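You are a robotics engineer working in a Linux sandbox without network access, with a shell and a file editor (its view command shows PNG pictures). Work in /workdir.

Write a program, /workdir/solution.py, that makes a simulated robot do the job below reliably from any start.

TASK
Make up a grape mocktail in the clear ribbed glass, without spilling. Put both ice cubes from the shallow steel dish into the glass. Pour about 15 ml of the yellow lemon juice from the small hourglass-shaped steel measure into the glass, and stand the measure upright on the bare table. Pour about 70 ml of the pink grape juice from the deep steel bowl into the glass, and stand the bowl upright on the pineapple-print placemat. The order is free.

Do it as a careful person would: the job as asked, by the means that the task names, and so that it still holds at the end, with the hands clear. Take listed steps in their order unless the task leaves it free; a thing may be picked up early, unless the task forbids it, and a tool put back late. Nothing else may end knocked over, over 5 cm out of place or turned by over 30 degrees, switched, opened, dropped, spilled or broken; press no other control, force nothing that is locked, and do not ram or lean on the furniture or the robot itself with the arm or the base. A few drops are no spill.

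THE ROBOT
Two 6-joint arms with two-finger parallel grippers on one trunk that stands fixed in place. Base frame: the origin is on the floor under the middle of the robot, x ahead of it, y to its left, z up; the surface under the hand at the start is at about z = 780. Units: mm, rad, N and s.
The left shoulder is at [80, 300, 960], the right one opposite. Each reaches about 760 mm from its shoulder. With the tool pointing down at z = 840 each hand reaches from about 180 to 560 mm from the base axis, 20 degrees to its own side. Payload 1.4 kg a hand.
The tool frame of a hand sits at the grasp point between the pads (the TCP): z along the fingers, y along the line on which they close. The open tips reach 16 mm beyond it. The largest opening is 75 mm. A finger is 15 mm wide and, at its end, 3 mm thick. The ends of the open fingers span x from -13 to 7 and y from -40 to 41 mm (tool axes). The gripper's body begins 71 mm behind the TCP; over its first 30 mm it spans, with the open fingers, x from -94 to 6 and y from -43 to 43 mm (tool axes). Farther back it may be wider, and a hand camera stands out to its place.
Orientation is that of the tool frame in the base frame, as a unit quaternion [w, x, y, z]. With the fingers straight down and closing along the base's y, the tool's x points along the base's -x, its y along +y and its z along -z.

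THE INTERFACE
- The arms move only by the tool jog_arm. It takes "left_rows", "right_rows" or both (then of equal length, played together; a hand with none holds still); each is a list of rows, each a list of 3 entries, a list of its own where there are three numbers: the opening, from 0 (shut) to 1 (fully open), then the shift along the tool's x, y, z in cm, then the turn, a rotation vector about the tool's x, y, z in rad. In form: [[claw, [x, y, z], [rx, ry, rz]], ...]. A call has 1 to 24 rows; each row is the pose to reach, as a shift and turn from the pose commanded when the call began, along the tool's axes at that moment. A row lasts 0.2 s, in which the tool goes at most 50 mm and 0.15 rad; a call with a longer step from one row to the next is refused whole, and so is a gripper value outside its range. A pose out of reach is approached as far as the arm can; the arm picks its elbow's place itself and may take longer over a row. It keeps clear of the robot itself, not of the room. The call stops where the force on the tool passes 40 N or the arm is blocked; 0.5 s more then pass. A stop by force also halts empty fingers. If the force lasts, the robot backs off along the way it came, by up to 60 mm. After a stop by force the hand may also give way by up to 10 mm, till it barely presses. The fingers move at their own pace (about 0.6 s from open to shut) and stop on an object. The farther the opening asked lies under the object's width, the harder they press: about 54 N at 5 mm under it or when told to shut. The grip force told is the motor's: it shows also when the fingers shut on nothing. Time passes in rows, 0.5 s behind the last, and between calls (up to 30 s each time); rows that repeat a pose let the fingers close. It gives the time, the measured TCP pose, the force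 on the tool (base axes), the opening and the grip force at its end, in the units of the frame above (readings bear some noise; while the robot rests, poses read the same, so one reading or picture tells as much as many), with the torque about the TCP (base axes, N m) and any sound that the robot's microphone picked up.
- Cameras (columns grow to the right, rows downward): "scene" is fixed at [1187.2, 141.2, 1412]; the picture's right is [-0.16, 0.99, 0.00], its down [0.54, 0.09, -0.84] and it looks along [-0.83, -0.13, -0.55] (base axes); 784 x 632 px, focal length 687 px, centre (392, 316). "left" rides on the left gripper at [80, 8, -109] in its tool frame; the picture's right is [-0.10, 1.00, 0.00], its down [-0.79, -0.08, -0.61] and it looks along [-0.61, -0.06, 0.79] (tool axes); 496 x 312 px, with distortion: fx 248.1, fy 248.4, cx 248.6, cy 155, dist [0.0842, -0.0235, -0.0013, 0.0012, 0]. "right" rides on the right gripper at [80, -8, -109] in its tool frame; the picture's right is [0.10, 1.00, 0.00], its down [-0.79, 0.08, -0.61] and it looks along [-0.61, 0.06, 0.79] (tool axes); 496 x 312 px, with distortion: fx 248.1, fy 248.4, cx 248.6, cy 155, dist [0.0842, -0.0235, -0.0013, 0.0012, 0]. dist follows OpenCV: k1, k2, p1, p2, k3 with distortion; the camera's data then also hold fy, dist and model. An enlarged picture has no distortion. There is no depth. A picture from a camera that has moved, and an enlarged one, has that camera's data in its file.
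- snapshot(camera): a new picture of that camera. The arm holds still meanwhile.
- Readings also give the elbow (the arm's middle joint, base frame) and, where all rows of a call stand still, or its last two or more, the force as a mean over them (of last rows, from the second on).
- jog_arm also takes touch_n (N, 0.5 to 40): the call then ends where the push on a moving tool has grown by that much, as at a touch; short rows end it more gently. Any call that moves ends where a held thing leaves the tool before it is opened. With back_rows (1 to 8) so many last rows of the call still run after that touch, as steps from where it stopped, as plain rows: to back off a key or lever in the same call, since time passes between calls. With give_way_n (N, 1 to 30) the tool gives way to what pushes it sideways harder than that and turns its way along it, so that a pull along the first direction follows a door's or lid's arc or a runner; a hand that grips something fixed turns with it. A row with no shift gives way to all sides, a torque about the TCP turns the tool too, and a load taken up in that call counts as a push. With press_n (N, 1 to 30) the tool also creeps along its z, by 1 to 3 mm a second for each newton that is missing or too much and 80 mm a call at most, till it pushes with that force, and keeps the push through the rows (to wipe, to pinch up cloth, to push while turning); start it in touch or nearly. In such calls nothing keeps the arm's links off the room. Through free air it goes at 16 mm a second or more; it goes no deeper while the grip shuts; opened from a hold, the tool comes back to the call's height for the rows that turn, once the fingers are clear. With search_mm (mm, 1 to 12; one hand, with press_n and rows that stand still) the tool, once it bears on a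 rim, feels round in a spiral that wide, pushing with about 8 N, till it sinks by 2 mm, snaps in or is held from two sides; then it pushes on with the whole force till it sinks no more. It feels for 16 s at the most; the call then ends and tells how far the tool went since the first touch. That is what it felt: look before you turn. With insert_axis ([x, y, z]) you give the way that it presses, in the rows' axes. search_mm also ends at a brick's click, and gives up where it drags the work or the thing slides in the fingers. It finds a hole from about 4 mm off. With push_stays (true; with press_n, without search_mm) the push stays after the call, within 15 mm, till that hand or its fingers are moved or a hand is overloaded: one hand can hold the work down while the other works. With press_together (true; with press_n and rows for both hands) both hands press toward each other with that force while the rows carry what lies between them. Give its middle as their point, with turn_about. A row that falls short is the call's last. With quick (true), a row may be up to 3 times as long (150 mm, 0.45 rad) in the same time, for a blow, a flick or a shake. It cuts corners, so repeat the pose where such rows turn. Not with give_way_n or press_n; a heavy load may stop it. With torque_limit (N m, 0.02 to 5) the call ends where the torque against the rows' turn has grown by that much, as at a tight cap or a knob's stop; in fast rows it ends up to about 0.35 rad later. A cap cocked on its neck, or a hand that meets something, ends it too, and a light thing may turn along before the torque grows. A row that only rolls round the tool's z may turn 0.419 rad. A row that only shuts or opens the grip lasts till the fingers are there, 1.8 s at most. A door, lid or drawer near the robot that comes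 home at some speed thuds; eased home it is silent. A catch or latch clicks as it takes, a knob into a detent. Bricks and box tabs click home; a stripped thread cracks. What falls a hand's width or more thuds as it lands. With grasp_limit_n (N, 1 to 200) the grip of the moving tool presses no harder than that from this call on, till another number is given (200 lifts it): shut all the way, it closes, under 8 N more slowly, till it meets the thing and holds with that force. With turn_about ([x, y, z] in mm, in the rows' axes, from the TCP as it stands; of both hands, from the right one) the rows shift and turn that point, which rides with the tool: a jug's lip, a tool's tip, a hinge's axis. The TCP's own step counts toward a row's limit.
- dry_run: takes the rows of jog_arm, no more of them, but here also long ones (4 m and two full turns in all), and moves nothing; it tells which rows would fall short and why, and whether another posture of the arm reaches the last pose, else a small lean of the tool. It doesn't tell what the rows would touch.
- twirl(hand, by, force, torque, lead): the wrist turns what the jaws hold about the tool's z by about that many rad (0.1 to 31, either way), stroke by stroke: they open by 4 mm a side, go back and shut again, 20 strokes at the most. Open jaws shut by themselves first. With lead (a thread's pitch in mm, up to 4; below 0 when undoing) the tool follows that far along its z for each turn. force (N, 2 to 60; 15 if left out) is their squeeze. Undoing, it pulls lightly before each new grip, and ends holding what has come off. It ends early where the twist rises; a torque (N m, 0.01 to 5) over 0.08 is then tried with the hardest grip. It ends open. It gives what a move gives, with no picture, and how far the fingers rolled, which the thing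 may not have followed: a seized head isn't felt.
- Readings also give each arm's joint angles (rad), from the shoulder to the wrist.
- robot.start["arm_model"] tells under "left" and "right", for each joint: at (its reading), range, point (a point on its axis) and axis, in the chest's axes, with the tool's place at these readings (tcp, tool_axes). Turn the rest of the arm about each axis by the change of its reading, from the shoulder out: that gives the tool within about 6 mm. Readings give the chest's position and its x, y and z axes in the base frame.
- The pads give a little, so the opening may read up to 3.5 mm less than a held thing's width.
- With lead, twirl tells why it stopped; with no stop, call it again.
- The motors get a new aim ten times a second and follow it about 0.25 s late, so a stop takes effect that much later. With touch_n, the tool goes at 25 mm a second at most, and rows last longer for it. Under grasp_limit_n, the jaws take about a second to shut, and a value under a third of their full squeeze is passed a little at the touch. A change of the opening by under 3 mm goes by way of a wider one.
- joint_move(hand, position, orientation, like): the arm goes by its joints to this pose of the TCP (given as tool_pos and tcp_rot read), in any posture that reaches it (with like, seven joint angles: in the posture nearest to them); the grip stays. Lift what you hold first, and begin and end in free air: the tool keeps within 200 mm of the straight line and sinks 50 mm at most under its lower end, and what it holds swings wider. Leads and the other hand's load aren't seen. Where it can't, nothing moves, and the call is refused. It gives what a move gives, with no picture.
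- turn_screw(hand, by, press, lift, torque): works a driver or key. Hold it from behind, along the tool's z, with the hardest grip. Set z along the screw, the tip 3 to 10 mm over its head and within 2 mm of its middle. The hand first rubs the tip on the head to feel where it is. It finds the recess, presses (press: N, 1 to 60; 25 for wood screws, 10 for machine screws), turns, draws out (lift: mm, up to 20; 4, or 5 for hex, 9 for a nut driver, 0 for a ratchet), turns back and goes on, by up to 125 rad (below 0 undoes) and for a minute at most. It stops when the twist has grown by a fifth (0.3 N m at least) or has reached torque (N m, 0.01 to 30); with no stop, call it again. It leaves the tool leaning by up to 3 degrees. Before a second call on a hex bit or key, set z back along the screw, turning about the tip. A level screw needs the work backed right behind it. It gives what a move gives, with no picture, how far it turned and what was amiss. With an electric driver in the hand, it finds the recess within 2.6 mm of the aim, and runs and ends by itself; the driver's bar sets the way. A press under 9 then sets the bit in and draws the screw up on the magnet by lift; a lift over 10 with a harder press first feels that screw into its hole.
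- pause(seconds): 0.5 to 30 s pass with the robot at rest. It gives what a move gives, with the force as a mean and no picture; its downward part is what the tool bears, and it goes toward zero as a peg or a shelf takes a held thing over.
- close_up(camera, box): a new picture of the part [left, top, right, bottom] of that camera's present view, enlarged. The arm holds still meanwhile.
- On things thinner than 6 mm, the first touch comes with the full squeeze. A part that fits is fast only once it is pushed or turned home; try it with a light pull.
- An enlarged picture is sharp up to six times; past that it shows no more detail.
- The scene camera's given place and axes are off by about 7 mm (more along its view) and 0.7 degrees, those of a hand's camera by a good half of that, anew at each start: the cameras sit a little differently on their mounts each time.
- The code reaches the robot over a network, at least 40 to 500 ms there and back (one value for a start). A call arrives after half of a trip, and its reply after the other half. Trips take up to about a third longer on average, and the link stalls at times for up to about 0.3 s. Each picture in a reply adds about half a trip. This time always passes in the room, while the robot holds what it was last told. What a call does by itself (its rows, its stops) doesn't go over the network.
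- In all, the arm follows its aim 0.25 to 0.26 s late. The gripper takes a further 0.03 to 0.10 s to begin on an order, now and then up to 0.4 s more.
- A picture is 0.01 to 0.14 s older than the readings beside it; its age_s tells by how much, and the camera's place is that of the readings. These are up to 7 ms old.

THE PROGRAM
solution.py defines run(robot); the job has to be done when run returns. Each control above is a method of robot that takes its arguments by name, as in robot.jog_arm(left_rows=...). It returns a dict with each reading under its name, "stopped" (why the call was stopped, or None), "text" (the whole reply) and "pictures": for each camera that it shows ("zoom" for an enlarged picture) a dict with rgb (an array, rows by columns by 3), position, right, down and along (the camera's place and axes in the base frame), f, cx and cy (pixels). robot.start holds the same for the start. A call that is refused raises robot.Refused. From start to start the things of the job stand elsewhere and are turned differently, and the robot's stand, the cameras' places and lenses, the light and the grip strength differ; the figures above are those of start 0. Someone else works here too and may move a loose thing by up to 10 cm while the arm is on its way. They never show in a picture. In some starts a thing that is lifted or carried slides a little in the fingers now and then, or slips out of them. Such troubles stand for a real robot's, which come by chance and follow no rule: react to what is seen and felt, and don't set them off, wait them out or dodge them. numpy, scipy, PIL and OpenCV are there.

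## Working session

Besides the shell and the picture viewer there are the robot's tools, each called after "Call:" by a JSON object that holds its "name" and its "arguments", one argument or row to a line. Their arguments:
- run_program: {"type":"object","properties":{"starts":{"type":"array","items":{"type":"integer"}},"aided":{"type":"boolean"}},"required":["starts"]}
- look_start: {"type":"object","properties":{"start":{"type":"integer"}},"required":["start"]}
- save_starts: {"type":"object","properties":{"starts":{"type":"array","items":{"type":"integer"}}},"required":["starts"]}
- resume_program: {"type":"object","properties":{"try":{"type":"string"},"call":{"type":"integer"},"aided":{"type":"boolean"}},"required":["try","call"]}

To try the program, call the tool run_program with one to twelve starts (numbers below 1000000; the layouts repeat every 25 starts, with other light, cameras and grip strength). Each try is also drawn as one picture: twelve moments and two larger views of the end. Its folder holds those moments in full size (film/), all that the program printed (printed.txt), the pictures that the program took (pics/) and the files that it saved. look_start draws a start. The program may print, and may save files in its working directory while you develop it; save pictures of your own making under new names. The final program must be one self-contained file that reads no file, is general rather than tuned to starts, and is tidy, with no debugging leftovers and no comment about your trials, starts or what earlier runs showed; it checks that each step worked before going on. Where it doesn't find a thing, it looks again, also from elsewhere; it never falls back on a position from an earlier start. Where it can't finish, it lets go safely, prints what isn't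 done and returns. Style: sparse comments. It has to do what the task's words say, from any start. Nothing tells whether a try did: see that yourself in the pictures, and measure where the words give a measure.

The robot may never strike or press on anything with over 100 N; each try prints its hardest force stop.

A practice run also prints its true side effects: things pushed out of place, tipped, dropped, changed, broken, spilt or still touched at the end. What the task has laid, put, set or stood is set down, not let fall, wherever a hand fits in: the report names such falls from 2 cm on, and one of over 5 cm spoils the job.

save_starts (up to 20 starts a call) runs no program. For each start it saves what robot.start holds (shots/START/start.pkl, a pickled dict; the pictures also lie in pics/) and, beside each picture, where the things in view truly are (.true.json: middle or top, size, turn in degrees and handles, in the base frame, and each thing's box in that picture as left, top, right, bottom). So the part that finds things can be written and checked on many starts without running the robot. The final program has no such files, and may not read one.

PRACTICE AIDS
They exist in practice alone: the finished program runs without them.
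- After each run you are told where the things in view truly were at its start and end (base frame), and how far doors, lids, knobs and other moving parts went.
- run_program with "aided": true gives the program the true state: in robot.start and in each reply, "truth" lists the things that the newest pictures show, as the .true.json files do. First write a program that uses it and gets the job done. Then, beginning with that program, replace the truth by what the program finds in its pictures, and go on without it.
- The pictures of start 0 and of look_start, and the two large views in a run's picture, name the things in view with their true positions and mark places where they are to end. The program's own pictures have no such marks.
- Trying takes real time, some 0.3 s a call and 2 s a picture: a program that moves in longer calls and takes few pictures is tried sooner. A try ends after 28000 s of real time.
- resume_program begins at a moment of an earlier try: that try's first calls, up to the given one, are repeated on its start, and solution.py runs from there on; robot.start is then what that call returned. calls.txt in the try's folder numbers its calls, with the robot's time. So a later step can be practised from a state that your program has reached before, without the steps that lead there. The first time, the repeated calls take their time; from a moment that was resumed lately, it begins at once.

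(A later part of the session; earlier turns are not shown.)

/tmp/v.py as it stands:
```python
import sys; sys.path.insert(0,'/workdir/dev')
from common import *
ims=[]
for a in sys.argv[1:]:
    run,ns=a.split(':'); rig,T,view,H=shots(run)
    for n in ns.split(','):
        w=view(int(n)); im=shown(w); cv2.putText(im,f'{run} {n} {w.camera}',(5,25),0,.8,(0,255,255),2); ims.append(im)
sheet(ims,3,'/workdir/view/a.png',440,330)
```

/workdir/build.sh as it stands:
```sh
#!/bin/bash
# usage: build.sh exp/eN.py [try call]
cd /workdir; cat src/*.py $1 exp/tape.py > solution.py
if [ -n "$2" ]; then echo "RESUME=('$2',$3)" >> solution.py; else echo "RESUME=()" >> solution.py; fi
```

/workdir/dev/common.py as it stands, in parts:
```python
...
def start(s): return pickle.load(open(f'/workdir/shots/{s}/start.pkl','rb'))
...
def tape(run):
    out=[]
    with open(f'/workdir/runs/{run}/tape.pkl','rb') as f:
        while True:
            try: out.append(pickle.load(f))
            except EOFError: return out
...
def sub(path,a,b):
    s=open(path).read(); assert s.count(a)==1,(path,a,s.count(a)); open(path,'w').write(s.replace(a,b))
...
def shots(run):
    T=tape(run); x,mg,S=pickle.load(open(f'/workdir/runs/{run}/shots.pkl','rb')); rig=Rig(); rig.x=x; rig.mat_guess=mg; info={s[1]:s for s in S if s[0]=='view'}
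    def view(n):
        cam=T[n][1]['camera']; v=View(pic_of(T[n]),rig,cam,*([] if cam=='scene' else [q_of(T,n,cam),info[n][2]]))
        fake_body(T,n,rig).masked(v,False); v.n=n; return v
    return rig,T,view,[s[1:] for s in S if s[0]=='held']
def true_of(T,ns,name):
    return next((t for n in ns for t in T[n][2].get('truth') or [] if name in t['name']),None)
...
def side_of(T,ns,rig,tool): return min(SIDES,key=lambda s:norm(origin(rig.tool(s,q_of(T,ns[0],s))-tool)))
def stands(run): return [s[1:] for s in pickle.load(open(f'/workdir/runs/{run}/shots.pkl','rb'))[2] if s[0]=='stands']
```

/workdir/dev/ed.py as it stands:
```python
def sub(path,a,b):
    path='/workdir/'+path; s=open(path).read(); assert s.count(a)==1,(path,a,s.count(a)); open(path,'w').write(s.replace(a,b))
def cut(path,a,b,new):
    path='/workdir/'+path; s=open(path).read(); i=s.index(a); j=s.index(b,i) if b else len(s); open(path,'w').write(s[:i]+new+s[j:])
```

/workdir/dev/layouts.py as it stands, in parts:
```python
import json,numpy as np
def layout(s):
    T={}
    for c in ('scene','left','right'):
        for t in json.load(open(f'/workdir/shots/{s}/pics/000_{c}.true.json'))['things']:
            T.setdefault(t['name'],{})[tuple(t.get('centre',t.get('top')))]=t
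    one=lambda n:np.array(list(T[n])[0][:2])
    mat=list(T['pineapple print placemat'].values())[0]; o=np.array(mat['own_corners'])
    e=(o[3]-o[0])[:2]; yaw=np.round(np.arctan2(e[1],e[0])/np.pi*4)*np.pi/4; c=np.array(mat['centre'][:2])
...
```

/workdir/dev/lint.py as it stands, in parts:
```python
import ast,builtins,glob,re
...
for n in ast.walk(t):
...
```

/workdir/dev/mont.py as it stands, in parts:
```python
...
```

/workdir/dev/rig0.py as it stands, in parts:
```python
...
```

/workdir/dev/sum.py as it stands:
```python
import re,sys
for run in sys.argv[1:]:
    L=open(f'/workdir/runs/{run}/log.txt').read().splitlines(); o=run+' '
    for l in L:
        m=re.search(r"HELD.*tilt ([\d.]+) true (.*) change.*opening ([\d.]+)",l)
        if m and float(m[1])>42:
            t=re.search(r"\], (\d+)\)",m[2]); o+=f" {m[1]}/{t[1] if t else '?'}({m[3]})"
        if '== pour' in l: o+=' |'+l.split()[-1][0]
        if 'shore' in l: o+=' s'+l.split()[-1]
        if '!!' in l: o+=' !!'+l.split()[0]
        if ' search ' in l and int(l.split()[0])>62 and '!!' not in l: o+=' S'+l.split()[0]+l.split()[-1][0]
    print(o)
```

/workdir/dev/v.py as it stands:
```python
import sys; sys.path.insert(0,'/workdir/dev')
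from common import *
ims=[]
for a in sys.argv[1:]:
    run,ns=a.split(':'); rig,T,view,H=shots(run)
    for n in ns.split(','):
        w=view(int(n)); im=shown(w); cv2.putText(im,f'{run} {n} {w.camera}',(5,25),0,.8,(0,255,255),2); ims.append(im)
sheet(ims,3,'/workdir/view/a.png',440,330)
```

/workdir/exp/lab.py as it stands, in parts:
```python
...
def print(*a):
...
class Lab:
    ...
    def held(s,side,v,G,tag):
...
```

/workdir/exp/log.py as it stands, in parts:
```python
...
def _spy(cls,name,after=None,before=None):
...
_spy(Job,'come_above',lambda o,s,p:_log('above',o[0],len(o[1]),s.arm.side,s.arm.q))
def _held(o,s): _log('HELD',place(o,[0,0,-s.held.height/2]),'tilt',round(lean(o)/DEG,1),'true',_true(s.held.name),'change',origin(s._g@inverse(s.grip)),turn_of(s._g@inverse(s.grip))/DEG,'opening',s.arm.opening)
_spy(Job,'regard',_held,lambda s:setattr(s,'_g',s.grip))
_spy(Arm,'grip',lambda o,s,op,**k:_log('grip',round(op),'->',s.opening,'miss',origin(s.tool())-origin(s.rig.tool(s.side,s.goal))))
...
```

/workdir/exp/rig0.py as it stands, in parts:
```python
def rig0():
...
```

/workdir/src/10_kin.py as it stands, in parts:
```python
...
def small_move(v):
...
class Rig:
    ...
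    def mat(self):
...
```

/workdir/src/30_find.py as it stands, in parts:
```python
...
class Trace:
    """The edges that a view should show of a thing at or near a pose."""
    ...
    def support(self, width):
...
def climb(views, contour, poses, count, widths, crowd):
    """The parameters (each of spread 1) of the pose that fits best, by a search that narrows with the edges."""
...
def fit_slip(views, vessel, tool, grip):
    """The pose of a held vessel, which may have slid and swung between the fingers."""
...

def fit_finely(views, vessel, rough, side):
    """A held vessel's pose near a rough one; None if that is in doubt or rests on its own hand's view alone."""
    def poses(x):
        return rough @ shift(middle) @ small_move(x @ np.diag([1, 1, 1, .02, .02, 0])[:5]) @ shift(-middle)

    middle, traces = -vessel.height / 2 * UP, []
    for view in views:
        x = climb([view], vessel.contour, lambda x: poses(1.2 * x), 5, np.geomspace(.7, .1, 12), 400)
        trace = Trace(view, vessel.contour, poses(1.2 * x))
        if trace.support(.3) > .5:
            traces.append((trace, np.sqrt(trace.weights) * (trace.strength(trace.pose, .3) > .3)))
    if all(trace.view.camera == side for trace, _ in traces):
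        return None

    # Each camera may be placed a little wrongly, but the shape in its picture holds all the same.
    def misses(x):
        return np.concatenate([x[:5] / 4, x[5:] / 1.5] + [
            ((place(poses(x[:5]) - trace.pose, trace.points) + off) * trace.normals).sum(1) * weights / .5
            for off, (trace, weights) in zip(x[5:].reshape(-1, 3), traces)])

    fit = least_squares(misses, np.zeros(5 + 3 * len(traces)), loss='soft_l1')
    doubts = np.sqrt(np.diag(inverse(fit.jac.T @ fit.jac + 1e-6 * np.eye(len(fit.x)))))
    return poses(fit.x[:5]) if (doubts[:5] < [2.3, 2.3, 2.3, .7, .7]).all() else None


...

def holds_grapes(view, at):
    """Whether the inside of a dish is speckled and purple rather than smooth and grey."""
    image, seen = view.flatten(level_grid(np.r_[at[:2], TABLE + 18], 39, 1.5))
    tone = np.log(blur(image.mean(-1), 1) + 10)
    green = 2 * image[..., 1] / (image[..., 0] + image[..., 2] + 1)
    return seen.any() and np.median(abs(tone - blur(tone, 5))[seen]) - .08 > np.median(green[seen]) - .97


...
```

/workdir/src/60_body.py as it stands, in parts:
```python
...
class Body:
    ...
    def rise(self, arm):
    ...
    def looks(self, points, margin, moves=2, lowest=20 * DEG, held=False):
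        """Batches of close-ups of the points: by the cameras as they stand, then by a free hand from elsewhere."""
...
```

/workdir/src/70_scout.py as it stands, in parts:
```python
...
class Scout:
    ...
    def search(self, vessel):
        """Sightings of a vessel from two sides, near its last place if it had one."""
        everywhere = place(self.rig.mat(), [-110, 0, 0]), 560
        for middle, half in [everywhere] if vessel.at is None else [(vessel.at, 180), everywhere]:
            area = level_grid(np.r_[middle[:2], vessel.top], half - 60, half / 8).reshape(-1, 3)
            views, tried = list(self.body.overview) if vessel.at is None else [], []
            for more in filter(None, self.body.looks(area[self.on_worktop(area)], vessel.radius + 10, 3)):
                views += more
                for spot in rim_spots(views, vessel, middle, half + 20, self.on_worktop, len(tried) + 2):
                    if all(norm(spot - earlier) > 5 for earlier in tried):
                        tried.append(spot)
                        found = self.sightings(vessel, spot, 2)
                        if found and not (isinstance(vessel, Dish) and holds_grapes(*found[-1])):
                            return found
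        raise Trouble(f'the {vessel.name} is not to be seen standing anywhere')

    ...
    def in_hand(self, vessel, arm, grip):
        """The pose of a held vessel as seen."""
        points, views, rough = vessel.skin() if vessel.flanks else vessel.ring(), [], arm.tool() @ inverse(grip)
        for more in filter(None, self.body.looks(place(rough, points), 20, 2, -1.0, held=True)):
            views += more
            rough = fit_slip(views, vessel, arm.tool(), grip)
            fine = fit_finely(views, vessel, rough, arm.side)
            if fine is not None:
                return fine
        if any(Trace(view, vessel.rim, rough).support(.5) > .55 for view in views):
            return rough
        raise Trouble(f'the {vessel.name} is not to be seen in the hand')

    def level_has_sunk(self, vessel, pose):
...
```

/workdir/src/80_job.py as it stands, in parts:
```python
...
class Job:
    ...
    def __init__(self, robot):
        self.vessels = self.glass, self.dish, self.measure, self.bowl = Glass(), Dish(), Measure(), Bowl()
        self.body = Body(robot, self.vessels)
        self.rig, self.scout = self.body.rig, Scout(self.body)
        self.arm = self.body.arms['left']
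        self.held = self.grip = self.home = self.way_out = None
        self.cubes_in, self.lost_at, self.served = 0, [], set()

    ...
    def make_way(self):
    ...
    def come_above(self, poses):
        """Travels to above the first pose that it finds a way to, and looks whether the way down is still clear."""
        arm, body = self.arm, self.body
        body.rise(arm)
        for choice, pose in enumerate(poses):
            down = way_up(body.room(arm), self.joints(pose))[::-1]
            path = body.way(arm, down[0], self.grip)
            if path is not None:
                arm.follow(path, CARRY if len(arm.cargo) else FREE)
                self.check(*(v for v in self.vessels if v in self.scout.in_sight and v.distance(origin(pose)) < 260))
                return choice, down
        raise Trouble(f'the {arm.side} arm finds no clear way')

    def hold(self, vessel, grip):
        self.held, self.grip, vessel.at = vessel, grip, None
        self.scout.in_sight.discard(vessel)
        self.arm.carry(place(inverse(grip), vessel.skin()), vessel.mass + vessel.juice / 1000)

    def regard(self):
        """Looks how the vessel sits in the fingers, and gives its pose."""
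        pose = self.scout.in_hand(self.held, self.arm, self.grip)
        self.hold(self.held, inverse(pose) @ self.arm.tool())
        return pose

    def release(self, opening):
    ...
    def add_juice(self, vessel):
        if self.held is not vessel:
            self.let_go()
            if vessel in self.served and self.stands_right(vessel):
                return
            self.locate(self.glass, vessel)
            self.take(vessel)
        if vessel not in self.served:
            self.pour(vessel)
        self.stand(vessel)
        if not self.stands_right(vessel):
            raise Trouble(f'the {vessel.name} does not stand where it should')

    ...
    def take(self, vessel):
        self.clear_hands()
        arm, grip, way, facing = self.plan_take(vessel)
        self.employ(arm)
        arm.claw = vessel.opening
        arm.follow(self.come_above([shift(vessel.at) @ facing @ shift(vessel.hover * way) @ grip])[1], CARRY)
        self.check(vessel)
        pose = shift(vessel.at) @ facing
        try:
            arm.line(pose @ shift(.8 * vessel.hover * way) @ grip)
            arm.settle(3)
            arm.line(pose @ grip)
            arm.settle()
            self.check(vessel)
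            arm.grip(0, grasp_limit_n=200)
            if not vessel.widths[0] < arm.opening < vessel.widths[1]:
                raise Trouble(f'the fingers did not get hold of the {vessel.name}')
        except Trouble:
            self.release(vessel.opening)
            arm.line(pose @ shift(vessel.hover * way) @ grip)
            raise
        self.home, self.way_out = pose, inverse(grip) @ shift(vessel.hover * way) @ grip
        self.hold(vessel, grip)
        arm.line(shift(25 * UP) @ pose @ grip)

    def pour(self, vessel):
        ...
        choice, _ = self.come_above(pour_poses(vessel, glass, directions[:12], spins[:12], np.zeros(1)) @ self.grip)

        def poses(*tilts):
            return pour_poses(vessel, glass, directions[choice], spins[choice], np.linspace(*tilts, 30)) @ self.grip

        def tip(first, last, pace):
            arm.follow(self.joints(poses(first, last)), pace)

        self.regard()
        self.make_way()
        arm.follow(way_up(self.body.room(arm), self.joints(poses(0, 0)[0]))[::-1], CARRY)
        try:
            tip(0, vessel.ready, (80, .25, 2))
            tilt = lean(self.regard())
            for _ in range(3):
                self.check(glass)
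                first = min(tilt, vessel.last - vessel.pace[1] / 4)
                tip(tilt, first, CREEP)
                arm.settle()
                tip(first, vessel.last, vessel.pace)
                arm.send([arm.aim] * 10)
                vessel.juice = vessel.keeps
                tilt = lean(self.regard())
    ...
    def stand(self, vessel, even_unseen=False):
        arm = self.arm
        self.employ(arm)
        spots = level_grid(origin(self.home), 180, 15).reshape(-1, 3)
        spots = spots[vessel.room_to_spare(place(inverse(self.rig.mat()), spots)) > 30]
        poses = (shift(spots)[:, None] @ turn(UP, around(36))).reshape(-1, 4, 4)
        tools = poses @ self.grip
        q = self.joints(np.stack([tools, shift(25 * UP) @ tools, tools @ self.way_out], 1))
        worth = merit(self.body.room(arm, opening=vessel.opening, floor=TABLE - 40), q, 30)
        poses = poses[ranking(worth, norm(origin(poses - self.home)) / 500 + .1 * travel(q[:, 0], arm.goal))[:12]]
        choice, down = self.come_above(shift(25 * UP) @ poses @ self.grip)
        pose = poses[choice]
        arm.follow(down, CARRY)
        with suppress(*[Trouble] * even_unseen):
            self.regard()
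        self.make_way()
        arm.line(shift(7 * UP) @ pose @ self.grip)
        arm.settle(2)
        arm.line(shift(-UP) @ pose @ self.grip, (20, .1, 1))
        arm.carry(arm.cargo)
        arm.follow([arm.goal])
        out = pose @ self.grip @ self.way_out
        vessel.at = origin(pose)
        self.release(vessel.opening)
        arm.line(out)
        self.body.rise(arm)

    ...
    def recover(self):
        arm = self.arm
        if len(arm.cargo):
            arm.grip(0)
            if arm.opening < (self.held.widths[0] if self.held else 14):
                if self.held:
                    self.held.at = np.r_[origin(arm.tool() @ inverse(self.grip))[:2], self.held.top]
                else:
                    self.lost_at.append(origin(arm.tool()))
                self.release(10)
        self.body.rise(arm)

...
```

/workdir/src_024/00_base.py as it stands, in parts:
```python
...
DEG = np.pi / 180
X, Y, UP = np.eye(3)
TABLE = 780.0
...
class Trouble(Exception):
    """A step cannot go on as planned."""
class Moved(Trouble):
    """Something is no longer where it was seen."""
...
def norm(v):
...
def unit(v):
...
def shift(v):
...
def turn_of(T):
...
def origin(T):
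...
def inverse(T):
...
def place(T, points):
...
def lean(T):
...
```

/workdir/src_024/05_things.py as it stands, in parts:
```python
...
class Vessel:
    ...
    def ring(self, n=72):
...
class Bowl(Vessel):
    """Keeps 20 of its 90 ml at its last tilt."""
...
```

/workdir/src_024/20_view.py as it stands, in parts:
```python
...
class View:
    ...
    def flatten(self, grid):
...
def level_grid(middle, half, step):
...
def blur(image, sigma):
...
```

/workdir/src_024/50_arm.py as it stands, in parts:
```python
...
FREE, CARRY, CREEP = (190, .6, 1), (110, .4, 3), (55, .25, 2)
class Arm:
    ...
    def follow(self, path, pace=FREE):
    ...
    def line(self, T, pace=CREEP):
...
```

```bash
cd /workdir/dev && export OMP_NUM_THREADS=1; cat > t47.py <<'E'
from common import *
for a in sys.argv[1:]:
    run,s,a,b=a.split(':'); T=tape(run); print(run)
    for n in range(int(a),int(b)):
        nm,kw,r=T[n]; t=true_of(T,[n],'steel bowl')
        print(n,nm,[(k[0],len(v)) if k.endswith('rows') else v for k,v in kw.items() if k in('left_rows','right_rows','camera')],*([r.get('clock'),r.get(s+'_tool_pos'),r.get(s+'_opening'),r.get(s+'_grasp_force')] if 'clock' in r else []),t and (t['centre'],t['tilt']))
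E
python t47.py 027_start45:right:218:230 027_start49:left:220:232; cd ..; python dev/v.py 027_start45:228,229,231 027_start49:230,231,233 027_start48:230,232,235
```

```text
027_start45
218 close_up ['scene'] ([710.0, -87.0, 812.0], 0)
219 jog_arm [('r', 2)] 341.9 [657.9, -86.0, 829.2] 5.8 53.8 ([712.0, -85.0, 814.0], 3)
220 jog_arm [('r', 5)] 343.6 [662.6, -86.5, 857.7] 4.4 53.6 ([724.0, -86.0, 816.0], 6)
221 jog_arm [('r', 5)] 345.3 [642.6, -92.8, 921.3] 3.9 54.2 ([701.0, -93.0, 875.0], 11)
222 joint_move [] 346.1 [643.4, -92.8, 920.9] 3.9 53.9 ([702.0, -92.0, 875.0], 10)
223 jog_arm [('r', 2)] 347.1 [643.4, -92.8, 921.0] 3.9 54.0 ([702.0, -92.0, 875.0], 10)
224 jog_arm [('r', 6)] 348.9 [645.0, -94.0, 971.6] 3.9 53.8 ([704.0, -92.0, 927.0], 10)
225 jog_arm [('r', 22)] 354.1 [263.9, -27.1, 968.5] 3.9 54.5 ([317.0, -59.0, 923.0], 12)
226 close_up ['scene'] ([317.0, -59.0, 923.0], 12)
227 close_up ['scene'] ([317.0, -59.0, 923.0], 12)
228 close_up ['scene'] ([317.0, -59.0, 923.0], 12)
229 close_up ['right'] ([317.0, -59.0, 923.0], 12)
027_start49
220 close_up ['scene'] ([692.0, 84.0, 812.0], 0)
221 jog_arm [('l', 2)] 358.1 [652.2, 117.7, 829.6] 6.4 53.3 ([695.0, 86.0, 814.0], 4)
222 jog_arm [('l', 5)] 359.8 [658.3, 115.5, 862.8] 4.6 53.6 ([707.0, 75.0, 817.0], 8)
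223 jog_arm [('l', 9)] 362.5 [653.6, 116.2, 972.7] 4.1 53.9 ([697.0, 80.0, 920.0], 15)
224 jog_arm [('l', 18)] 366.8 [494.2, -29.0, 966.0] 4.1 53.8 ([478.0, -78.0, 908.0], 18)
225 close_up ['scene'] ([478.0, -78.0, 908.0], 18)
226 jog_arm [('r', 16)] 371.2 [494.0, -29.1, 966.0] 4.1 54.3 ([478.0, -79.0, 908.0], 18)
227 close_up ['right'] ([478.0, -79.0, 908.0], 18)
228 close_up ['scene'] ([478.0, -79.0, 908.0], 18)
229 jog_arm [('r', 16)] 375.8 [493.8, -29.3, 966.2] 4.1 54.2 ([478.0, -79.0, 908.0], 18)
230 close_up ['scene'] ([478.0, -79.0, 908.0], 18)
231 close_up ['left'] ([478.0, -79.0, 908.0], 18)
```

View /workdir/view/a.png

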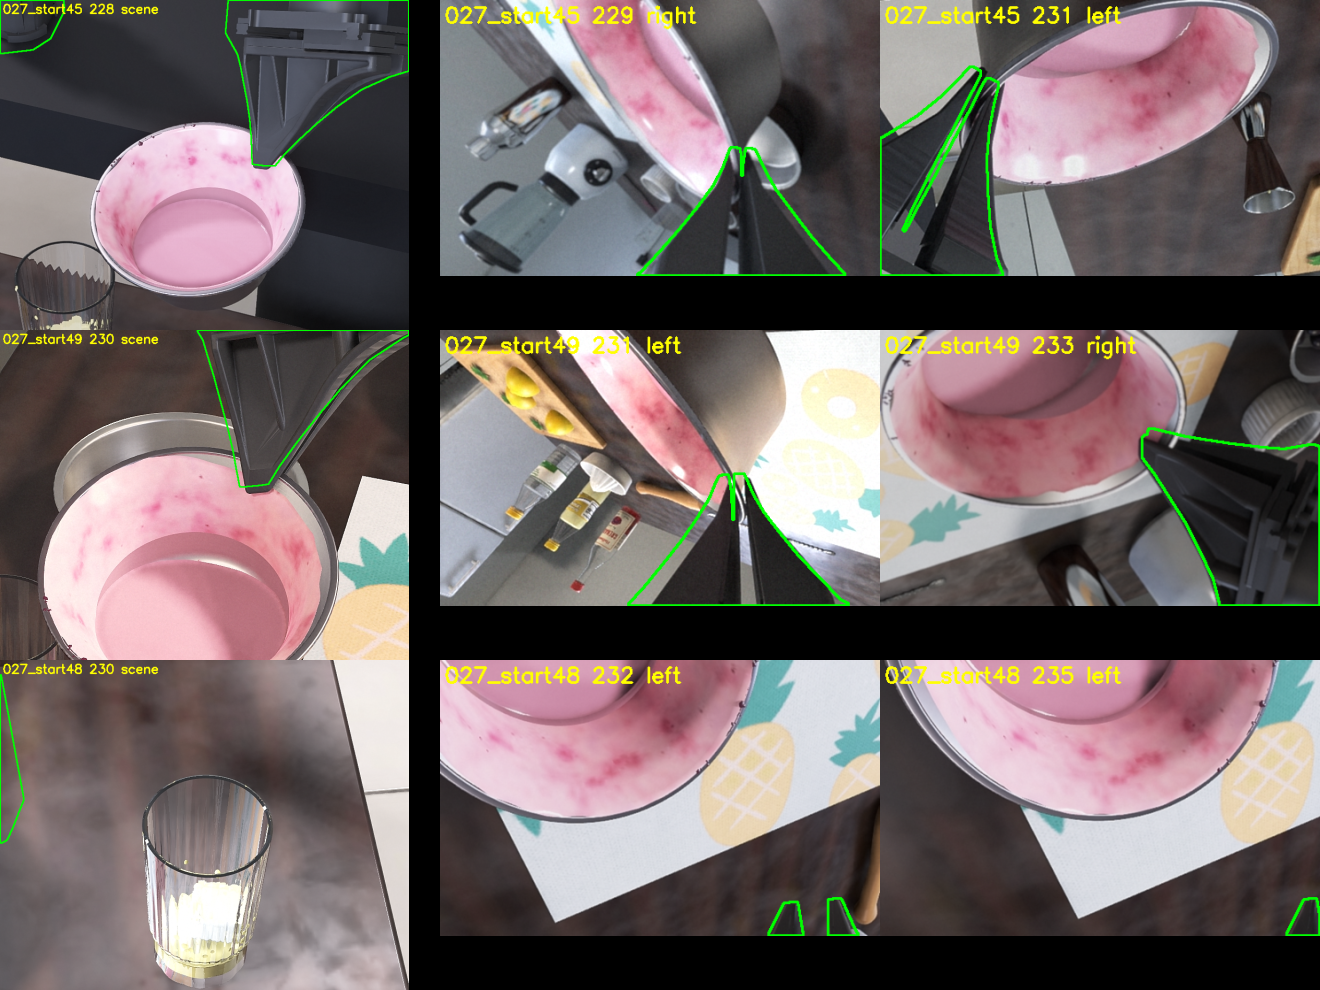

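```bash
cd /workdir && export OMP_NUM_THREADS=1; python - <<'E'
import sys; sys.path.insert(0,'dev')
from ed import *
sub('src/30_find.py','''def fit_finely(''','''def fit_slide(views, vessel, tool, grip):
    """Like fit_slip, for a vessel that may have slid as far as the fingertips and tilted there."""
    def poses(x):
        return tool @ small_move(x.clip(-2.5, 2.5) * [7, 3, 7, .17, .17, .17]) @ shift(sunk) @ inverse(grip)

    fits = []
    for sunk in np.outer([6, 18, 30], -unit(grip[2, :3] * [1, 0, 1])):
        fits.append(poses(climb(views, vessel.contour, poses, 6, np.geomspace(3, .4, 24), 1500)))
    return max(fits, key=lambda pose: sum(Trace(view, vessel.contour, pose).support(.6) for view in views))


def fit_finely(''')
E
cd dev; cat > t48.py <<'E'
from common import *
for run in sys.argv[1:]:
    rig,T,view,H=shots(run); seen=set()
    for ns,name,tool,grip in H:
        if name!='bowl' or len(seen)>5: continue
        seen.add(tuple(ns)); v=Bowl(); V=[view(n) for n in ns]; t=true_of(T,ns,'steel bowl'); t0=time.time(); side=side_of(T,ns,rig,tool)
        P=fit_slide(V,v,tool,grip); dt=time.time()-t0; R=fit_slip(V,v,tool,inverse(P)@tool); F=fit_finely(V,v,R,side); Q=R if F is None else F; g=inverse(Q)@tool
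        print(run,ns,place(Q,-31*UP)-t['centre'],'tilt %.1f %.1f'%(lean(P)/DEG,lean(Q)/DEG),t['tilt'],F is not None,np.round([Trace(w,v.rim,R).support(.5) for w in V],2),'dz %.0f'%(g-grip)[2,3],origin(grip@inverse(g)).round(),(turn_of(inverse(g)@grip)/DEG).round(),'%.1fs'%dt)
E
python t48.py 027_start45 027_start49; cat > t49.py <<'E'
from common import *
import re
out={'bowl':[],'measure':[]}
for run in sys.argv[1:]:
    T=tape(run); L=open(f'/workdir/runs/{run}/log.txt').read().split('\n')
    for i,l in enumerate(L):
        if '== pour' in l and ' grip 0' in L[i-1]:
            n=int(L[i-1].split()[0]); s=[k for k in T[n][1] if k.endswith('rows')][0][:-5]; o=[T[m][2][s+'_opening'] for m in range(n,n+5) if s+'_opening' in T[m][2]]
            out[l.split()[-1]].append(round(float(min(o[1:4])-o[0]),1))
for k,v in out.items(): print(k,sorted(v))
E
python t49.py $(ls ../runs | grep "^018\|^019\|^020\|^024\|^027")
```

```text
027_start45 [228, 229] [ 1.93 -0.56 -0.56] tilt 11.8 12.2 12 True [0.99 0.73] dz 16 [-11.  -5. -30.] [-11.   1.   5.] 5.2s
027_start45 [228, 229, 231] [ 2.22 -1.16 -0.44] tilt 12.5 12.2 12 True [0.92 0.75 0.76] dz 15 [-12.  -4. -30.] [-9.  4.  8.] 7.7s
027_start45 [228, 229, 231, 233] [ 1.96 -1.34 -0.51] tilt 11.6 12.2 12 True [0.98 0.69 0.75 1.01] dz 15 [-12.  -4. -30.] [-11.   1.   5.] 10.3s
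027_start45 [239, 240] [ 2.14 -0.98 -0.06] tilt 12.5 12.2 12 True [0.95 0.73] dz 16 [-11.  -4. -30.] [-11.   1.   5.] 4.9s
027_start45 [239, 240, 242] [ 2.62 -1.61 -0.21] tilt 12.3 12.1 12 True [0.93 0.77 0.73] dz 16 [-12.  -4. -30.] [-11.   1.   5.] 7.2s
027_start45 [239, 240, 242, 244] [ 2.38 -1.63  0.01] tilt 12.2 12.1 12 True [0.95 0.7  0.73 1.01] dz 16 [-12.  -4. -30.] [-11.   1.   5.] 9.7s
027_start49 [230, 231] [-9.4  -9.35  3.95] tilt 11.9 13.0 18 True [0.68 0.51] dz 22 [-16.  -1. -38.] [-11.   3.   7.] 5.0s
027_start49 [230, 231, 233] [-11.2   -0.86  -0.08] tilt 18.3 18.6 18 True [0.92 0.84 0.65] dz 21 [-11.   2. -42.] [-16.   6.   8.] 7.0s
027_start49 [230, 231, 233, 235] [-10.16  -2.62   0.09] tilt 18.3 18.1 18 True [0.91 0.84 0.64 0.65] dz 21 [-12.   1. -42.] [-15.   6.   8.] 9.8s
027_start49 [244, 245] [-10.89  -3.11   0.68] tilt 18.2 18.1 18 True [0.93 0.83] dz 20 [-11.   1. -41.] [-15.   6.   9.] 5.1s
027_start49 [244, 245, 247] [-10.66  -1.71  -0.21] tilt 17.1 18.1 18 True [0.92 0.68 0.57] dz 22 [-10.   1. -42.] [-17.   3.   5.] 7.4s
027_start49 [244, 245, 247, 249] [-10.25  -2.78   0.11] tilt 17.2 18.1 18 True [0.93 0.65 0.49 0.75] dz 21 [-11.   1. -42.] [-17.   3.   6.] 9.4s
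bowl [-6.5, -2.3, -1.9, -0.8, -0.7, -0.6, -0.5, -0.4, -0.3, -0.2, -0.1, -0.1, -0.1, 0.0, 0.0, 0.0, 0.0, 0.0, 0.0, 0.0, 0.0, 0.0, 0.0, 0.0, 0.0, 0.0, 0.0, 0.0, 0.0, 0.0, 0.0, 0.0, 0.0, 0.0, 0.0, 0.0, 0.0, 0.0, 0.0, 0.0, 0.0, 0.0, 0.0, 0.0, 0.0, 0.0, 0.0, 0.0, 0.0, 0.0, 0.0, 0.0, 0.0]
measure [-1.4, -1.3, -0.4, -0.4, -0.3, -0.3, -0.3, -0.2, -0.2, -0.2, -0.2, -0.2, -0.2, -0.2, -0.1, 0.0, 0.0, 0.0, 0.0, 0.0, 0.0, 0.0, 0.0, 0.0, 0.0, 0.0, 0.0, 0.0, 0.0, 0.0, 0.0, 0.0, 0.0, 0.0, 0.0, 0.0, 0.0, 0.0, 0.0, 0.0, 0.0, 0.0, 0.0, 0.0, 0.0, 0.0, 0.0, 0.0, 0.0, 0.0, 0.0, 0.3]
```

```bash
cd /workdir && export OMP_NUM_THREADS=1; python - <<'E'
import sys; sys.path.insert(0,'dev')
from ed import *
sub('src/30_find.py','''        return tool @ small_move(x.clip(-2.5, 2.5) * [7, 3, 7, .17, .17, .17]) @ shift(sunk) @ inverse(grip)

    fits = []
    for sunk in np.outer([6, 18, 30], -unit(grip[2, :3] * [1, 0, 1])):
        fits.append(poses(climb(views, vessel.contour, poses, 6, np.geomspace(3, .4, 24), 1500)))
''','''        move = small_move(x.clip(-2.5, 2.5) * [7, 4, 7, .17, .17, .17])
        return tool @ shift(tips) @ move @ shift(sunk - tips) @ inverse(grip)

    fits, tips = [], 12 * UP
    for sunk in np.outer([8, 20, 32], -unit(grip[2, :3] * [1, 0, 1])):
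        fits.append(poses(climb(views, vessel.contour, poses, 6, np.geomspace(3, .4, 24), 1500)))
''')
sub('src/70_scout.py','''        """The pose of a held vessel as seen."""
        points, views, rough''','''        """The pose of a held vessel as seen."""
        pose = self.in_grip(vessel, arm, grip)
        if pose is None:
            points = place(shift(-25 * UP) @ arm.tool() @ inverse(grip), vessel.ring())
            views = sum(self.body.looks(points, 50, 1, held=True), [])
            pose = self.in_grip(vessel, arm, inverse(fit_slide(views, vessel, arm.tool(), grip)) @ arm.tool())
        if pose is None:
            raise Trouble(f'the {vessel.name} is not to be seen in the hand')
        return pose

    def in_grip(self, vessel, arm, grip):
        points, views, rough''')
sub('src/70_scout.py','''        if any(Trace(view, vessel.rim, rough).support(.5) > .55 for view in views):
            return rough
        raise Trouble(f'the {vessel.name} is not to be seen in the hand')
''','''        return rough if any(Trace(view, vessel.rim, rough).support(.5) > .55 for view in views) else None
''')
J='src/80_job.py'
sub(J,'''        self.held = self.grip = self.home = self.way_out = None
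''','''        self.held = self.grip = self.first_grip = self.width = self.home = self.way_out = None
''')
sub(J,'''        body.rise(arm)
        for choice''','''        body.rise(arm)
        self.check_hold()
        for choice''')
sub(J,'''                arm.follow(path, CARRY if len(arm.cargo) else FREE)
''','''                arm.follow(path, CARRY if len(arm.cargo) else FREE)
                self.check_hold()
''')
sub(J,'''        self.held, self.grip, vessel.at = vessel, grip, None
''','''        self.held, self.grip, self.width, vessel.at = vessel, grip, self.arm.opening, None
''')
sub(J,'''    def regard(self):
        """Looks how the vessel sits in the fingers, and gives its pose."""
        pose = self.scout.in_hand(self.held, self.arm, self.grip)
        self.hold(self.held, inverse(pose) @ self.arm.tool())
        return pose
''','''    def regard(self, to_pour=False):
        """Looks how the vessel sits in the fingers, and gives its pose."""
        self.width = self.arm.opening
        pose = self.scout.in_hand(self.held, self.arm, self.grip)
        self.hold(self.held, inverse(pose) @ self.arm.tool())
        if to_pour and self.hangs_badly():
            raise Moved(f'the {self.held.name} hangs from the fingertips')
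        return pose

    def hangs_badly(self):
        return origin(self.grip - self.first_grip)[2] > 9

    def check_hold(self):
        if self.held and self.arm.opening < self.width - .9:
            self.regard()
            raise Moved(f'the {self.held.name} has slid in the fingers')
''')
sub(J,'''        if self.held is not vessel:
''','''        if self.held is not vessel or self.hangs_badly():
''')
sub(J,'''        self.home, self.way_out = pose, inverse(grip) @ shift(vessel.hover * way) @ grip
        self.hold(vessel, grip)
        arm.line(shift(25 * UP) @ pose @ grip)
''','''        self.home, self.first_grip, self.way_out = pose, grip, inverse(grip) @ shift(vessel.hover * way) @ grip
        self.hold(vessel, grip)
        arm.line(shift(25 * UP) @ pose @ grip)
        try:
            self.check_hold()
        except Moved:
            if self.hangs_badly():
                self.set_down(vessel, pose)
            raise
''')
sub(J,'''        self.regard()
        self.make_way()
        arm.follow(way_up''','''        self.regard(to_pour=True)
        self.make_way()
        arm.follow(way_up''')
sub(J,'''            tilt = lean(self.regard())
            for _''','''            tilt = lean(self.regard(to_pour=True))
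            for _''')
sub(J,'''        pose = poses[choice]
        arm.follow(down, CARRY)
        with suppress(*[Trouble] * even_unseen):
            self.regard()
        self.make_way()
''','''        arm.follow(down, CARRY)
        with suppress(*[Trouble] * even_unseen):
            self.regard()
        self.set_down(vessel, poses[choice])

    def set_down(self, vessel, pose):
        arm = self.arm
        self.make_way()
''')
sub(J,'''                if self.held:
                    self.held.at =''','''                if self.held:
                    print(f'The {self.held.name} has slipped out of the fingers; juice may have been spilt.')
                    self.held.at =''')
sub('exp/log.py',"def _held(o,s):","def _held(o,s,**k):")
sub('exp/log.py',"lambda s:setattr(s,'_g',s.grip)","lambda s,**k:setattr(s,'_g',s.grip)")
sub('exp/log.py',"'opening',s.arm.opening)","'opening',s.arm.opening,'dz %.0f'%origin(s.grip-s.first_grip)[2])")
E
python dev/lint.py; awk '$1>=72 && $1<=100' runs/027_start43/log.txt | sed 's/\.0\([],]\)/\1/g; s/  */ /g' | cut -c1-150; cd dev; python t48.py 027_start45 027_start49 | cut -c1-120
```

```text
undefined set()
unused set()
unknown attrs set()
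long [] 1776
 72 153 fit ice dish right 72 [-0.1 -1.8 0. ] 0.13 shown 1.0
 73 154 elsewhere right True
 74 154 fit ice dish right 74 [ 0.6 -4.3 0. ] 0.13 shown 1.0
 76 164 elsewhere left True
 78 164 fit ice dish scene 78 [-12.3 -4. 0. ] 0.12 shown 0.6
 79 169 elsewhere left True
 80 169 fit ice dish left 80 [-8.3 -6.2 0. ] 0.15 shown 1.0
 81 169 fit ice dish scene 81 [5. 5.4 0. ] 0.12 shown 0.7
 83 176 elsewhere right True
 84 176 fit ice dish right 84 [-2.2 0.9 0. ] 0.07 shown 1.0
 85 176 fit ice dish right 85 [1.8 7.2 0. ] 0.08 shown 1.0
 85 176 elsewhere right False
 86 179 elsewhere left False
 87 184 elsewhere left True
 89 184 fit ice dish scene 89 [-0.2 -2.7 0. ] 0.81 shown 1.0
 90 189 elsewhere left True
 91 189 fit ice dish left 91 [ 1.6 -3.9 0. ] 0.89 shown 1.0
 92 189 fit ice dish scene 92 [3.3 1.9 0. ] 0.09 shown 1.0
 93 189 fit ice dish left 93 [-7.1 5.7 0. ] 0.21 shown 0.6
 93 189 elsewhere left False
 94 192 elsewhere right False
 94 192 elsewhere right False
 94 192 elsewhere left False
 94 192 !! search Trouble the ice dish is not to be seen standing anywhere ['search']
 94 192 search ice dish
 96 192 fit ice dish scene 96 [-1.6 0.9 0. ] 0.83 shown 1.0
 97 196 elsewhere left True
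 98 196 fit ice dish left 98 [-0.1 -2.5 0. ] 0.75 shown 1.0
 98 196 locate ice dish [468.8 172.5 816. ] [([470, 170, 798], 0)]
 98 196 search measure
 100 196 fit measure scene 100 [-0.8 -1.1 0. ] 0.86 shown 1.0
027_start45 [228, 229] [ 1.91 -0.57 -0.58] tilt 11.8 12.2 12 True [0.99 0.73] dz 16 [-11.  -5. -30.] [-11.   1.   5.] 5.
027_start45 [228, 229, 231] [ 2.28 -1.18 -0.46] tilt 12.5 12.1 12 True [0.92 0.76 0.76] dz 15 [-12.  -4. -30.] [-9.  4. 
027_start45 [228, 229, 231, 233] [ 1.93 -1.36 -0.47] tilt 11.6 12.2 12 True [0.98 0.69 0.75 1.01] dz 15 [-12.  -4. -30.]
027_start45 [239, 240] [ 1.84 -1.12 -0.11] tilt 11.9 12.2 12 True [0.98 0.71] dz 16 [-11.  -4. -30.] [-11.   1.   4.] 4.
027_start45 [239, 240, 242] [ 2.58 -1.62 -0.14] tilt 12.3 12.1 12 True [0.93 0.77 0.73] dz 16 [-12.  -4. -30.] [-11.   1
027_start45 [239, 240, 242, 244] [ 2.33 -1.65  0.08] tilt 12.2 12.1 12 True [0.96 0.7  0.73 1.01] dz 15 [-12.  -4. -30.]
027_start49 [230, 231] [-9.47 -9.35  3.93] tilt 11.9 12.8 18 True [0.68 0.51] dz 22 [-16.  -1. -38.] [-11.   3.   6.] 5.
027_start49 [230, 231, 233] [-10.02  -1.22   0.01] tilt 18.1 18.3 18 True [0.93 0.85 0.61] dz 21 [-11.   1. -42.] [-17. 
027_start49 [230, 231, 233, 235] [-10.    -2.47   0.14] tilt 18.3 18.0 18 True [0.93 0.83 0.59 0.65] dz 21 [-12.   0. -4
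027_start49 [244, 245] [ -8.55 -12.55   7.29] tilt 10.9 10.2 18 False [0.57 0.55] dz 21 [-16.  -2. -34.] [-8.  2.  6.] 4
027_start49 [244, 245, 247] [-11.13  -1.78   0.08] tilt 18.1 18.3 18 True [0.93 0.81 0.33] dz 21 [-10.   2. -42.] [-17. 
027_start49 [244, 245, 247, 249] [-10.33  -2.83   0.1 ] tilt 17.2 18.1 18 True [0.93 0.63 0.5  0.74] dz 21 [-11.   1. -4
```

```bash
cd /workdir && export OMP_NUM_THREADS=1; awk '$1<72' runs/027_start43/log.txt | sed 's/\.0\([],]\)/\1/g; s/  */ /g' | cut -c1-100; cd dev; cat > t50.py <<'E'
from common import *
def hg(view,at):
    image, seen = view.flatten(level_grid(np.r_[at[:2], TABLE + 18], 39, 1.5))
    tone = np.log(blur(image.mean(-1), 1) + 10)
    green = 2 * image[..., 1] / (image[..., 0] + image[..., 2] + 1)
    return np.median(abs(tone - blur(tone, 5))[seen]),np.median(green[seen]),seen.mean()
rows=[]
for run in sys.argv[1:]:
    rig,T,view,H=shots(run); k=0
    for n,name,at in stands(run):
        if name!='ice dish': continue
        k+=1
        if k>(8 if '43' in run else 3): break
        m=place(inverse(rig.mat()),at); a,g,s=hg(view(n),at); rows.append((m[1]>290,round(float(a-.08-g+.97),3),run,n,view(n).camera,'%.3f %.3f %.1f'%(a,g,s),m[:2].round()))
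rows.sort(key=lambda r:r[:2]); ice=[r for r in rows if not r[0]]
for r in ice[-8:]+[r for r in rows if r[0]][:6]: print(*r)
print(len(ice),len(rows))
E
python t50.py $(ls ../runs | grep "^019\|^020\|^024\|^027" | grep -v 24_start35)
```

```text
 41 98 calibrated chi 18 14
 41 98 search glass
 43 98 fit glass scene 43 [-0.5 0.2 0. ] 0.78 shown 1.0
 44 102 elsewhere left True
 45 102 fit glass left 45 [ 0.6 -1.6 0. ] 0.75 shown 1.0
 45 102 locate glass [471.3 38.7 895. ] [([473, 36, 838], 0)]
 45 102 search ice dish
 47 102 fit ice dish scene 47 [-1.7 0.9 0. ] 0.83 shown 1.0
 48 102 fit ice dish left 48 [-2.8 0.1 0. ] 0.76 shown 0.5
 49 102 fit ice dish scene 49 [1.3 4.8 0. ] 0.81 shown 1.0
 50 102 fit ice dish left 50 [1.9 3.9 0. ] 0.86 shown 1.0
 52 102 fit ice dish scene 52 [-2.6 2.2 0. ] -0.01 shown 1.0
 54 114 elsewhere right True
 55 114 fit ice dish right 55 [-5.7 -3.4 0. ] 0.10 shown 1.0
 56 119 elsewhere left False
 56 119 elsewhere right False
 57 122 elsewhere left True
 59 122 fit ice dish scene 59 [-6.8 1.5 0. ] 0.11 shown 1.0
 60 122 fit ice dish left 60 [ 1. -3.7 0. ] 0.61 shown 1.0
 62 133 elsewhere right True
 63 133 fit ice dish right 63 [8.7 6.1 0. ] 0.12 shown 1.0
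 64 135 elsewhere right True
 65 135 fit ice dish right 65 [-10.3 6.1 0. ] 0.16 shown 1.0
 66 135 fit ice dish scene 66 [-5.2 1.1 0. ] 0.11 shown 1.0
 68 144 elsewhere left True
 69 144 fit ice dish left 69 [ 3.3 -7.1 0. ] 0.16 shown 1.0
 71 153 elsewhere right True
False -0.033 019_start10 50 left 0.054 0.977 1.0 [-277.  171.]
False nan 020_start24 57 scene nan nan 0.0 [-278.  170.]
False -0.067 020_start27 49 scene 0.034 0.991 1.0 [-278.  171.]
False -0.033 027_start50 50 left 0.039 0.962 1.0 [-276.  168.]
False -0.032 027_start49 50 scene 0.068 0.991 1.0 [-278.  171.]
False -0.02 024_start40 46 left 0.085 0.994 0.4 [-278.  170.]
False -0.001 024_start29 56 left 0.103 0.994 0.2 [-280.  169.]
False 0.003 027_start43 48 left 0.099 0.986 0.3 [-280.  169.]
True 0.085 019_start12 47 scene 0.152 0.957 1.0 [-88. 376.]
True 0.112 019_start7 49 scene 0.156 0.934 1.0 [-88. 376.]
True 0.123 027_start43 49 scene 0.189 0.956 1.0 [-88. 375.]
True 0.126 019_start16 48 right 0.197 0.961 1.0 [-89. 375.]
True 0.127 027_start43 89 scene 0.195 0.959 1.0 [-88. 375.]
True 0.134 024_start38 49 scene 0.162 0.918 1.0 [-89. 376.]
110 140
numpy/_core/fromnumeric.py:3860: RuntimeWarning: Mean of empty slice.
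  return _methods._mean(a, axis=axis, dtype=dtype,
numpy/_core/_methods.py:144: RuntimeWarning: invalid value encountered in divide
  ret = ret.dtype.type(ret / rcount)
```

```bash
cd /workdir && export OMP_NUM_THREADS=1; python - <<'E'
import sys; sys.path.insert(0,'dev')
from ed import *
sub('src/30_find.py','''def holds_grapes(view, at):
    """Whether the inside of a dish is speckled and purple rather than smooth and grey."""
    image, seen = view.flatten(level_grid(np.r_[at[:2], TABLE + 18], 39, 1.5))
    tone = np.log(blur(image.mean(-1), 1) + 10)
    green = 2 * image[..., 1] / (image[..., 0] + image[..., 2] + 1)
    return seen.any() and np.median(abs(tone - blur(tone, 5))[seen]) - .08 > np.median(green[seen]) - .97
''','''def holds_grapes(sightings):
    """Whether the inside of a dish is speckled and purple rather than smooth and grey."""
    speckle, green = [], []
    for view, at in sightings:
        image, seen = view.flatten(level_grid(np.r_[at[:2], TABLE + 18], 39, 1.5))
        tone = np.log(blur(image.mean(-1), 1) + 10)
        speckle += [*abs(tone - blur(tone, 5))[seen]]
        green += [*(2 * image[..., 1] / (image[..., 0] + image[..., 2] + 1))[seen]]
    return bool(green) and np.median(speckle) - .1 > np.median(green) - .97
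''')
sub('src/70_scout.py','holds_grapes(*found[-1])','holds_grapes(found)')
sub('dev/t50.py',"rows.sort(","rows=[r for r in rows if r[1]==r[1]]; rows.sort(")
E
cd dev; python t50.py $(ls ../runs | grep "^019\|^020\|^024\|^027" | grep -v 24_start35) 2>/dev/null; cd ..;  R=$(ls runs | grep ^027); python dev/sum.py $R | cut -c1-200
```

```text
False -0.036 024_start36 63 scene 0.065 0.991 1.0 [-278.  171.]
False -0.036 027_start47 62 scene 0.075 1.000 1.0 [-278.  171.]
False -0.033 019_start10 50 left 0.054 0.977 1.0 [-277.  171.]
False -0.033 027_start50 50 left 0.039 0.962 1.0 [-276.  168.]
False -0.032 027_start49 50 scene 0.068 0.991 1.0 [-278.  171.]
False -0.02 024_start40 46 left 0.085 0.994 0.4 [-278.  170.]
False -0.001 024_start29 56 left 0.103 0.994 0.2 [-280.  169.]
False 0.003 027_start43 48 left 0.099 0.986 0.3 [-280.  169.]
True 0.085 019_start12 47 scene 0.152 0.957 1.0 [-88. 376.]
True 0.112 019_start7 49 scene 0.156 0.934 1.0 [-88. 376.]
True 0.123 027_start43 49 scene 0.189 0.956 1.0 [-88. 375.]
True 0.126 019_start16 48 right 0.197 0.961 1.0 [-89. 375.]
True 0.127 027_start43 89 scene 0.195 0.959 1.0 [-88. 375.]
True 0.134 024_start38 49 scene 0.162 0.918 1.0 [-89. 376.]
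109 139
027_start42  !!82 |m 56.3/57(22.4) s0.14 s0.76 |b 56.6/56(6.0) s0.12 s0.77
027_start43  !!94 S94d S98m S103b !!127 |m 57.6/57(22.2) s0.25 s0.80 |b 56.1/56(5.4) s0.31 s0.60
027_start44  |m !!152 |m 56.6/57(23.1) s-0.34 s0.00 s0.17 s0.68 |b 56.3/56(6.2) s0.01 s0.91
027_start45  !!73 |m 56.8/57(21.8) s0.08 s0.96 |b !!222 |b !!233 |b !!244 |b !!255
027_start46  |m 61.3/61(22.2) s-0.14 s0.05 s0.11 s0.79 |b 55.9/56(5.9) s0.12 s0.92 !!254
027_start47  !!17 S63m S68b |m 56.5/57(24.0) s-0.07 s0.75 |b 56.5/57(5.7) s0.06 s0.68
027_start48  |m 57.0/57(22.2) s0.23 s0.96 !!200 |b !!227 S232b |b 57.0/57(6.2) s0.32 s0.93
027_start49  |m 56.5/57(21.8) s0.10 s0.71 !!188 |b !!235 |b !!249 |b !!263 |b !!277
027_start50  !!81 |m 56.4/56(22.5) s0.23 s0.86 |b 56.5/56(5.7) s0.23 s0.69
027_start51  !!70 |m 57.2/57(23.2) s0.06 s1.00 |b 56.1/56(6.1) s0.18 s0.48
027_start52  !!110 |m 56.9/57(22.8) s0.01 s0.95 |b 56.6/57(5.8) s0.04 s0.97
027_start53  !!79 |m 57.1/57(22.8) s-0.00 s0.65 |b 55.8/56(5.2) s0.00 s0.90
```

```bash
cd /workdir && export OMP_NUM_THREADS=1; python - <<'E'
import sys; sys.path.insert(0,'dev')
from layouts import *
tab={s:np.r_[layout(s%25)['glass'],layout(s%25)['bowl']].tolist() for s in (54,55)}
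open('exp/faults3.py','w').write('''

# ---- development only: injected shallow grip ----
_TAB=%r
_S={}
def _setup(o,s,r):
    t={x['name']:x.get('centre') for x in r.start['truth']}; key=np.r_[t['ribbed glass'][:2],t['steel bowl'][:2]]
    _S['on']=min(norm(np.array(v)-key) for v in _TAB.values())<5
_spy(Job,'__init__',_setup)
def _shallow(arm,op,**k):
    if _S['on'] and k.get('grasp_limit_n')==200 and arm.claw==30:
        _S['on']=False; print('fault shallow'); T=arm.tool(); arm.line(T@shift(27*unit(T[2,:3]*[1,0,1])))
_spy(Arm,'grip',None,_shallow)
'''%tab)
E
./build.sh "exp/log.py exp/faults3.py"; python -c "import solution"; python dev/lint.py
```

```text
undefined set()
unused set()
unknown attrs set()
long [] 1779
```

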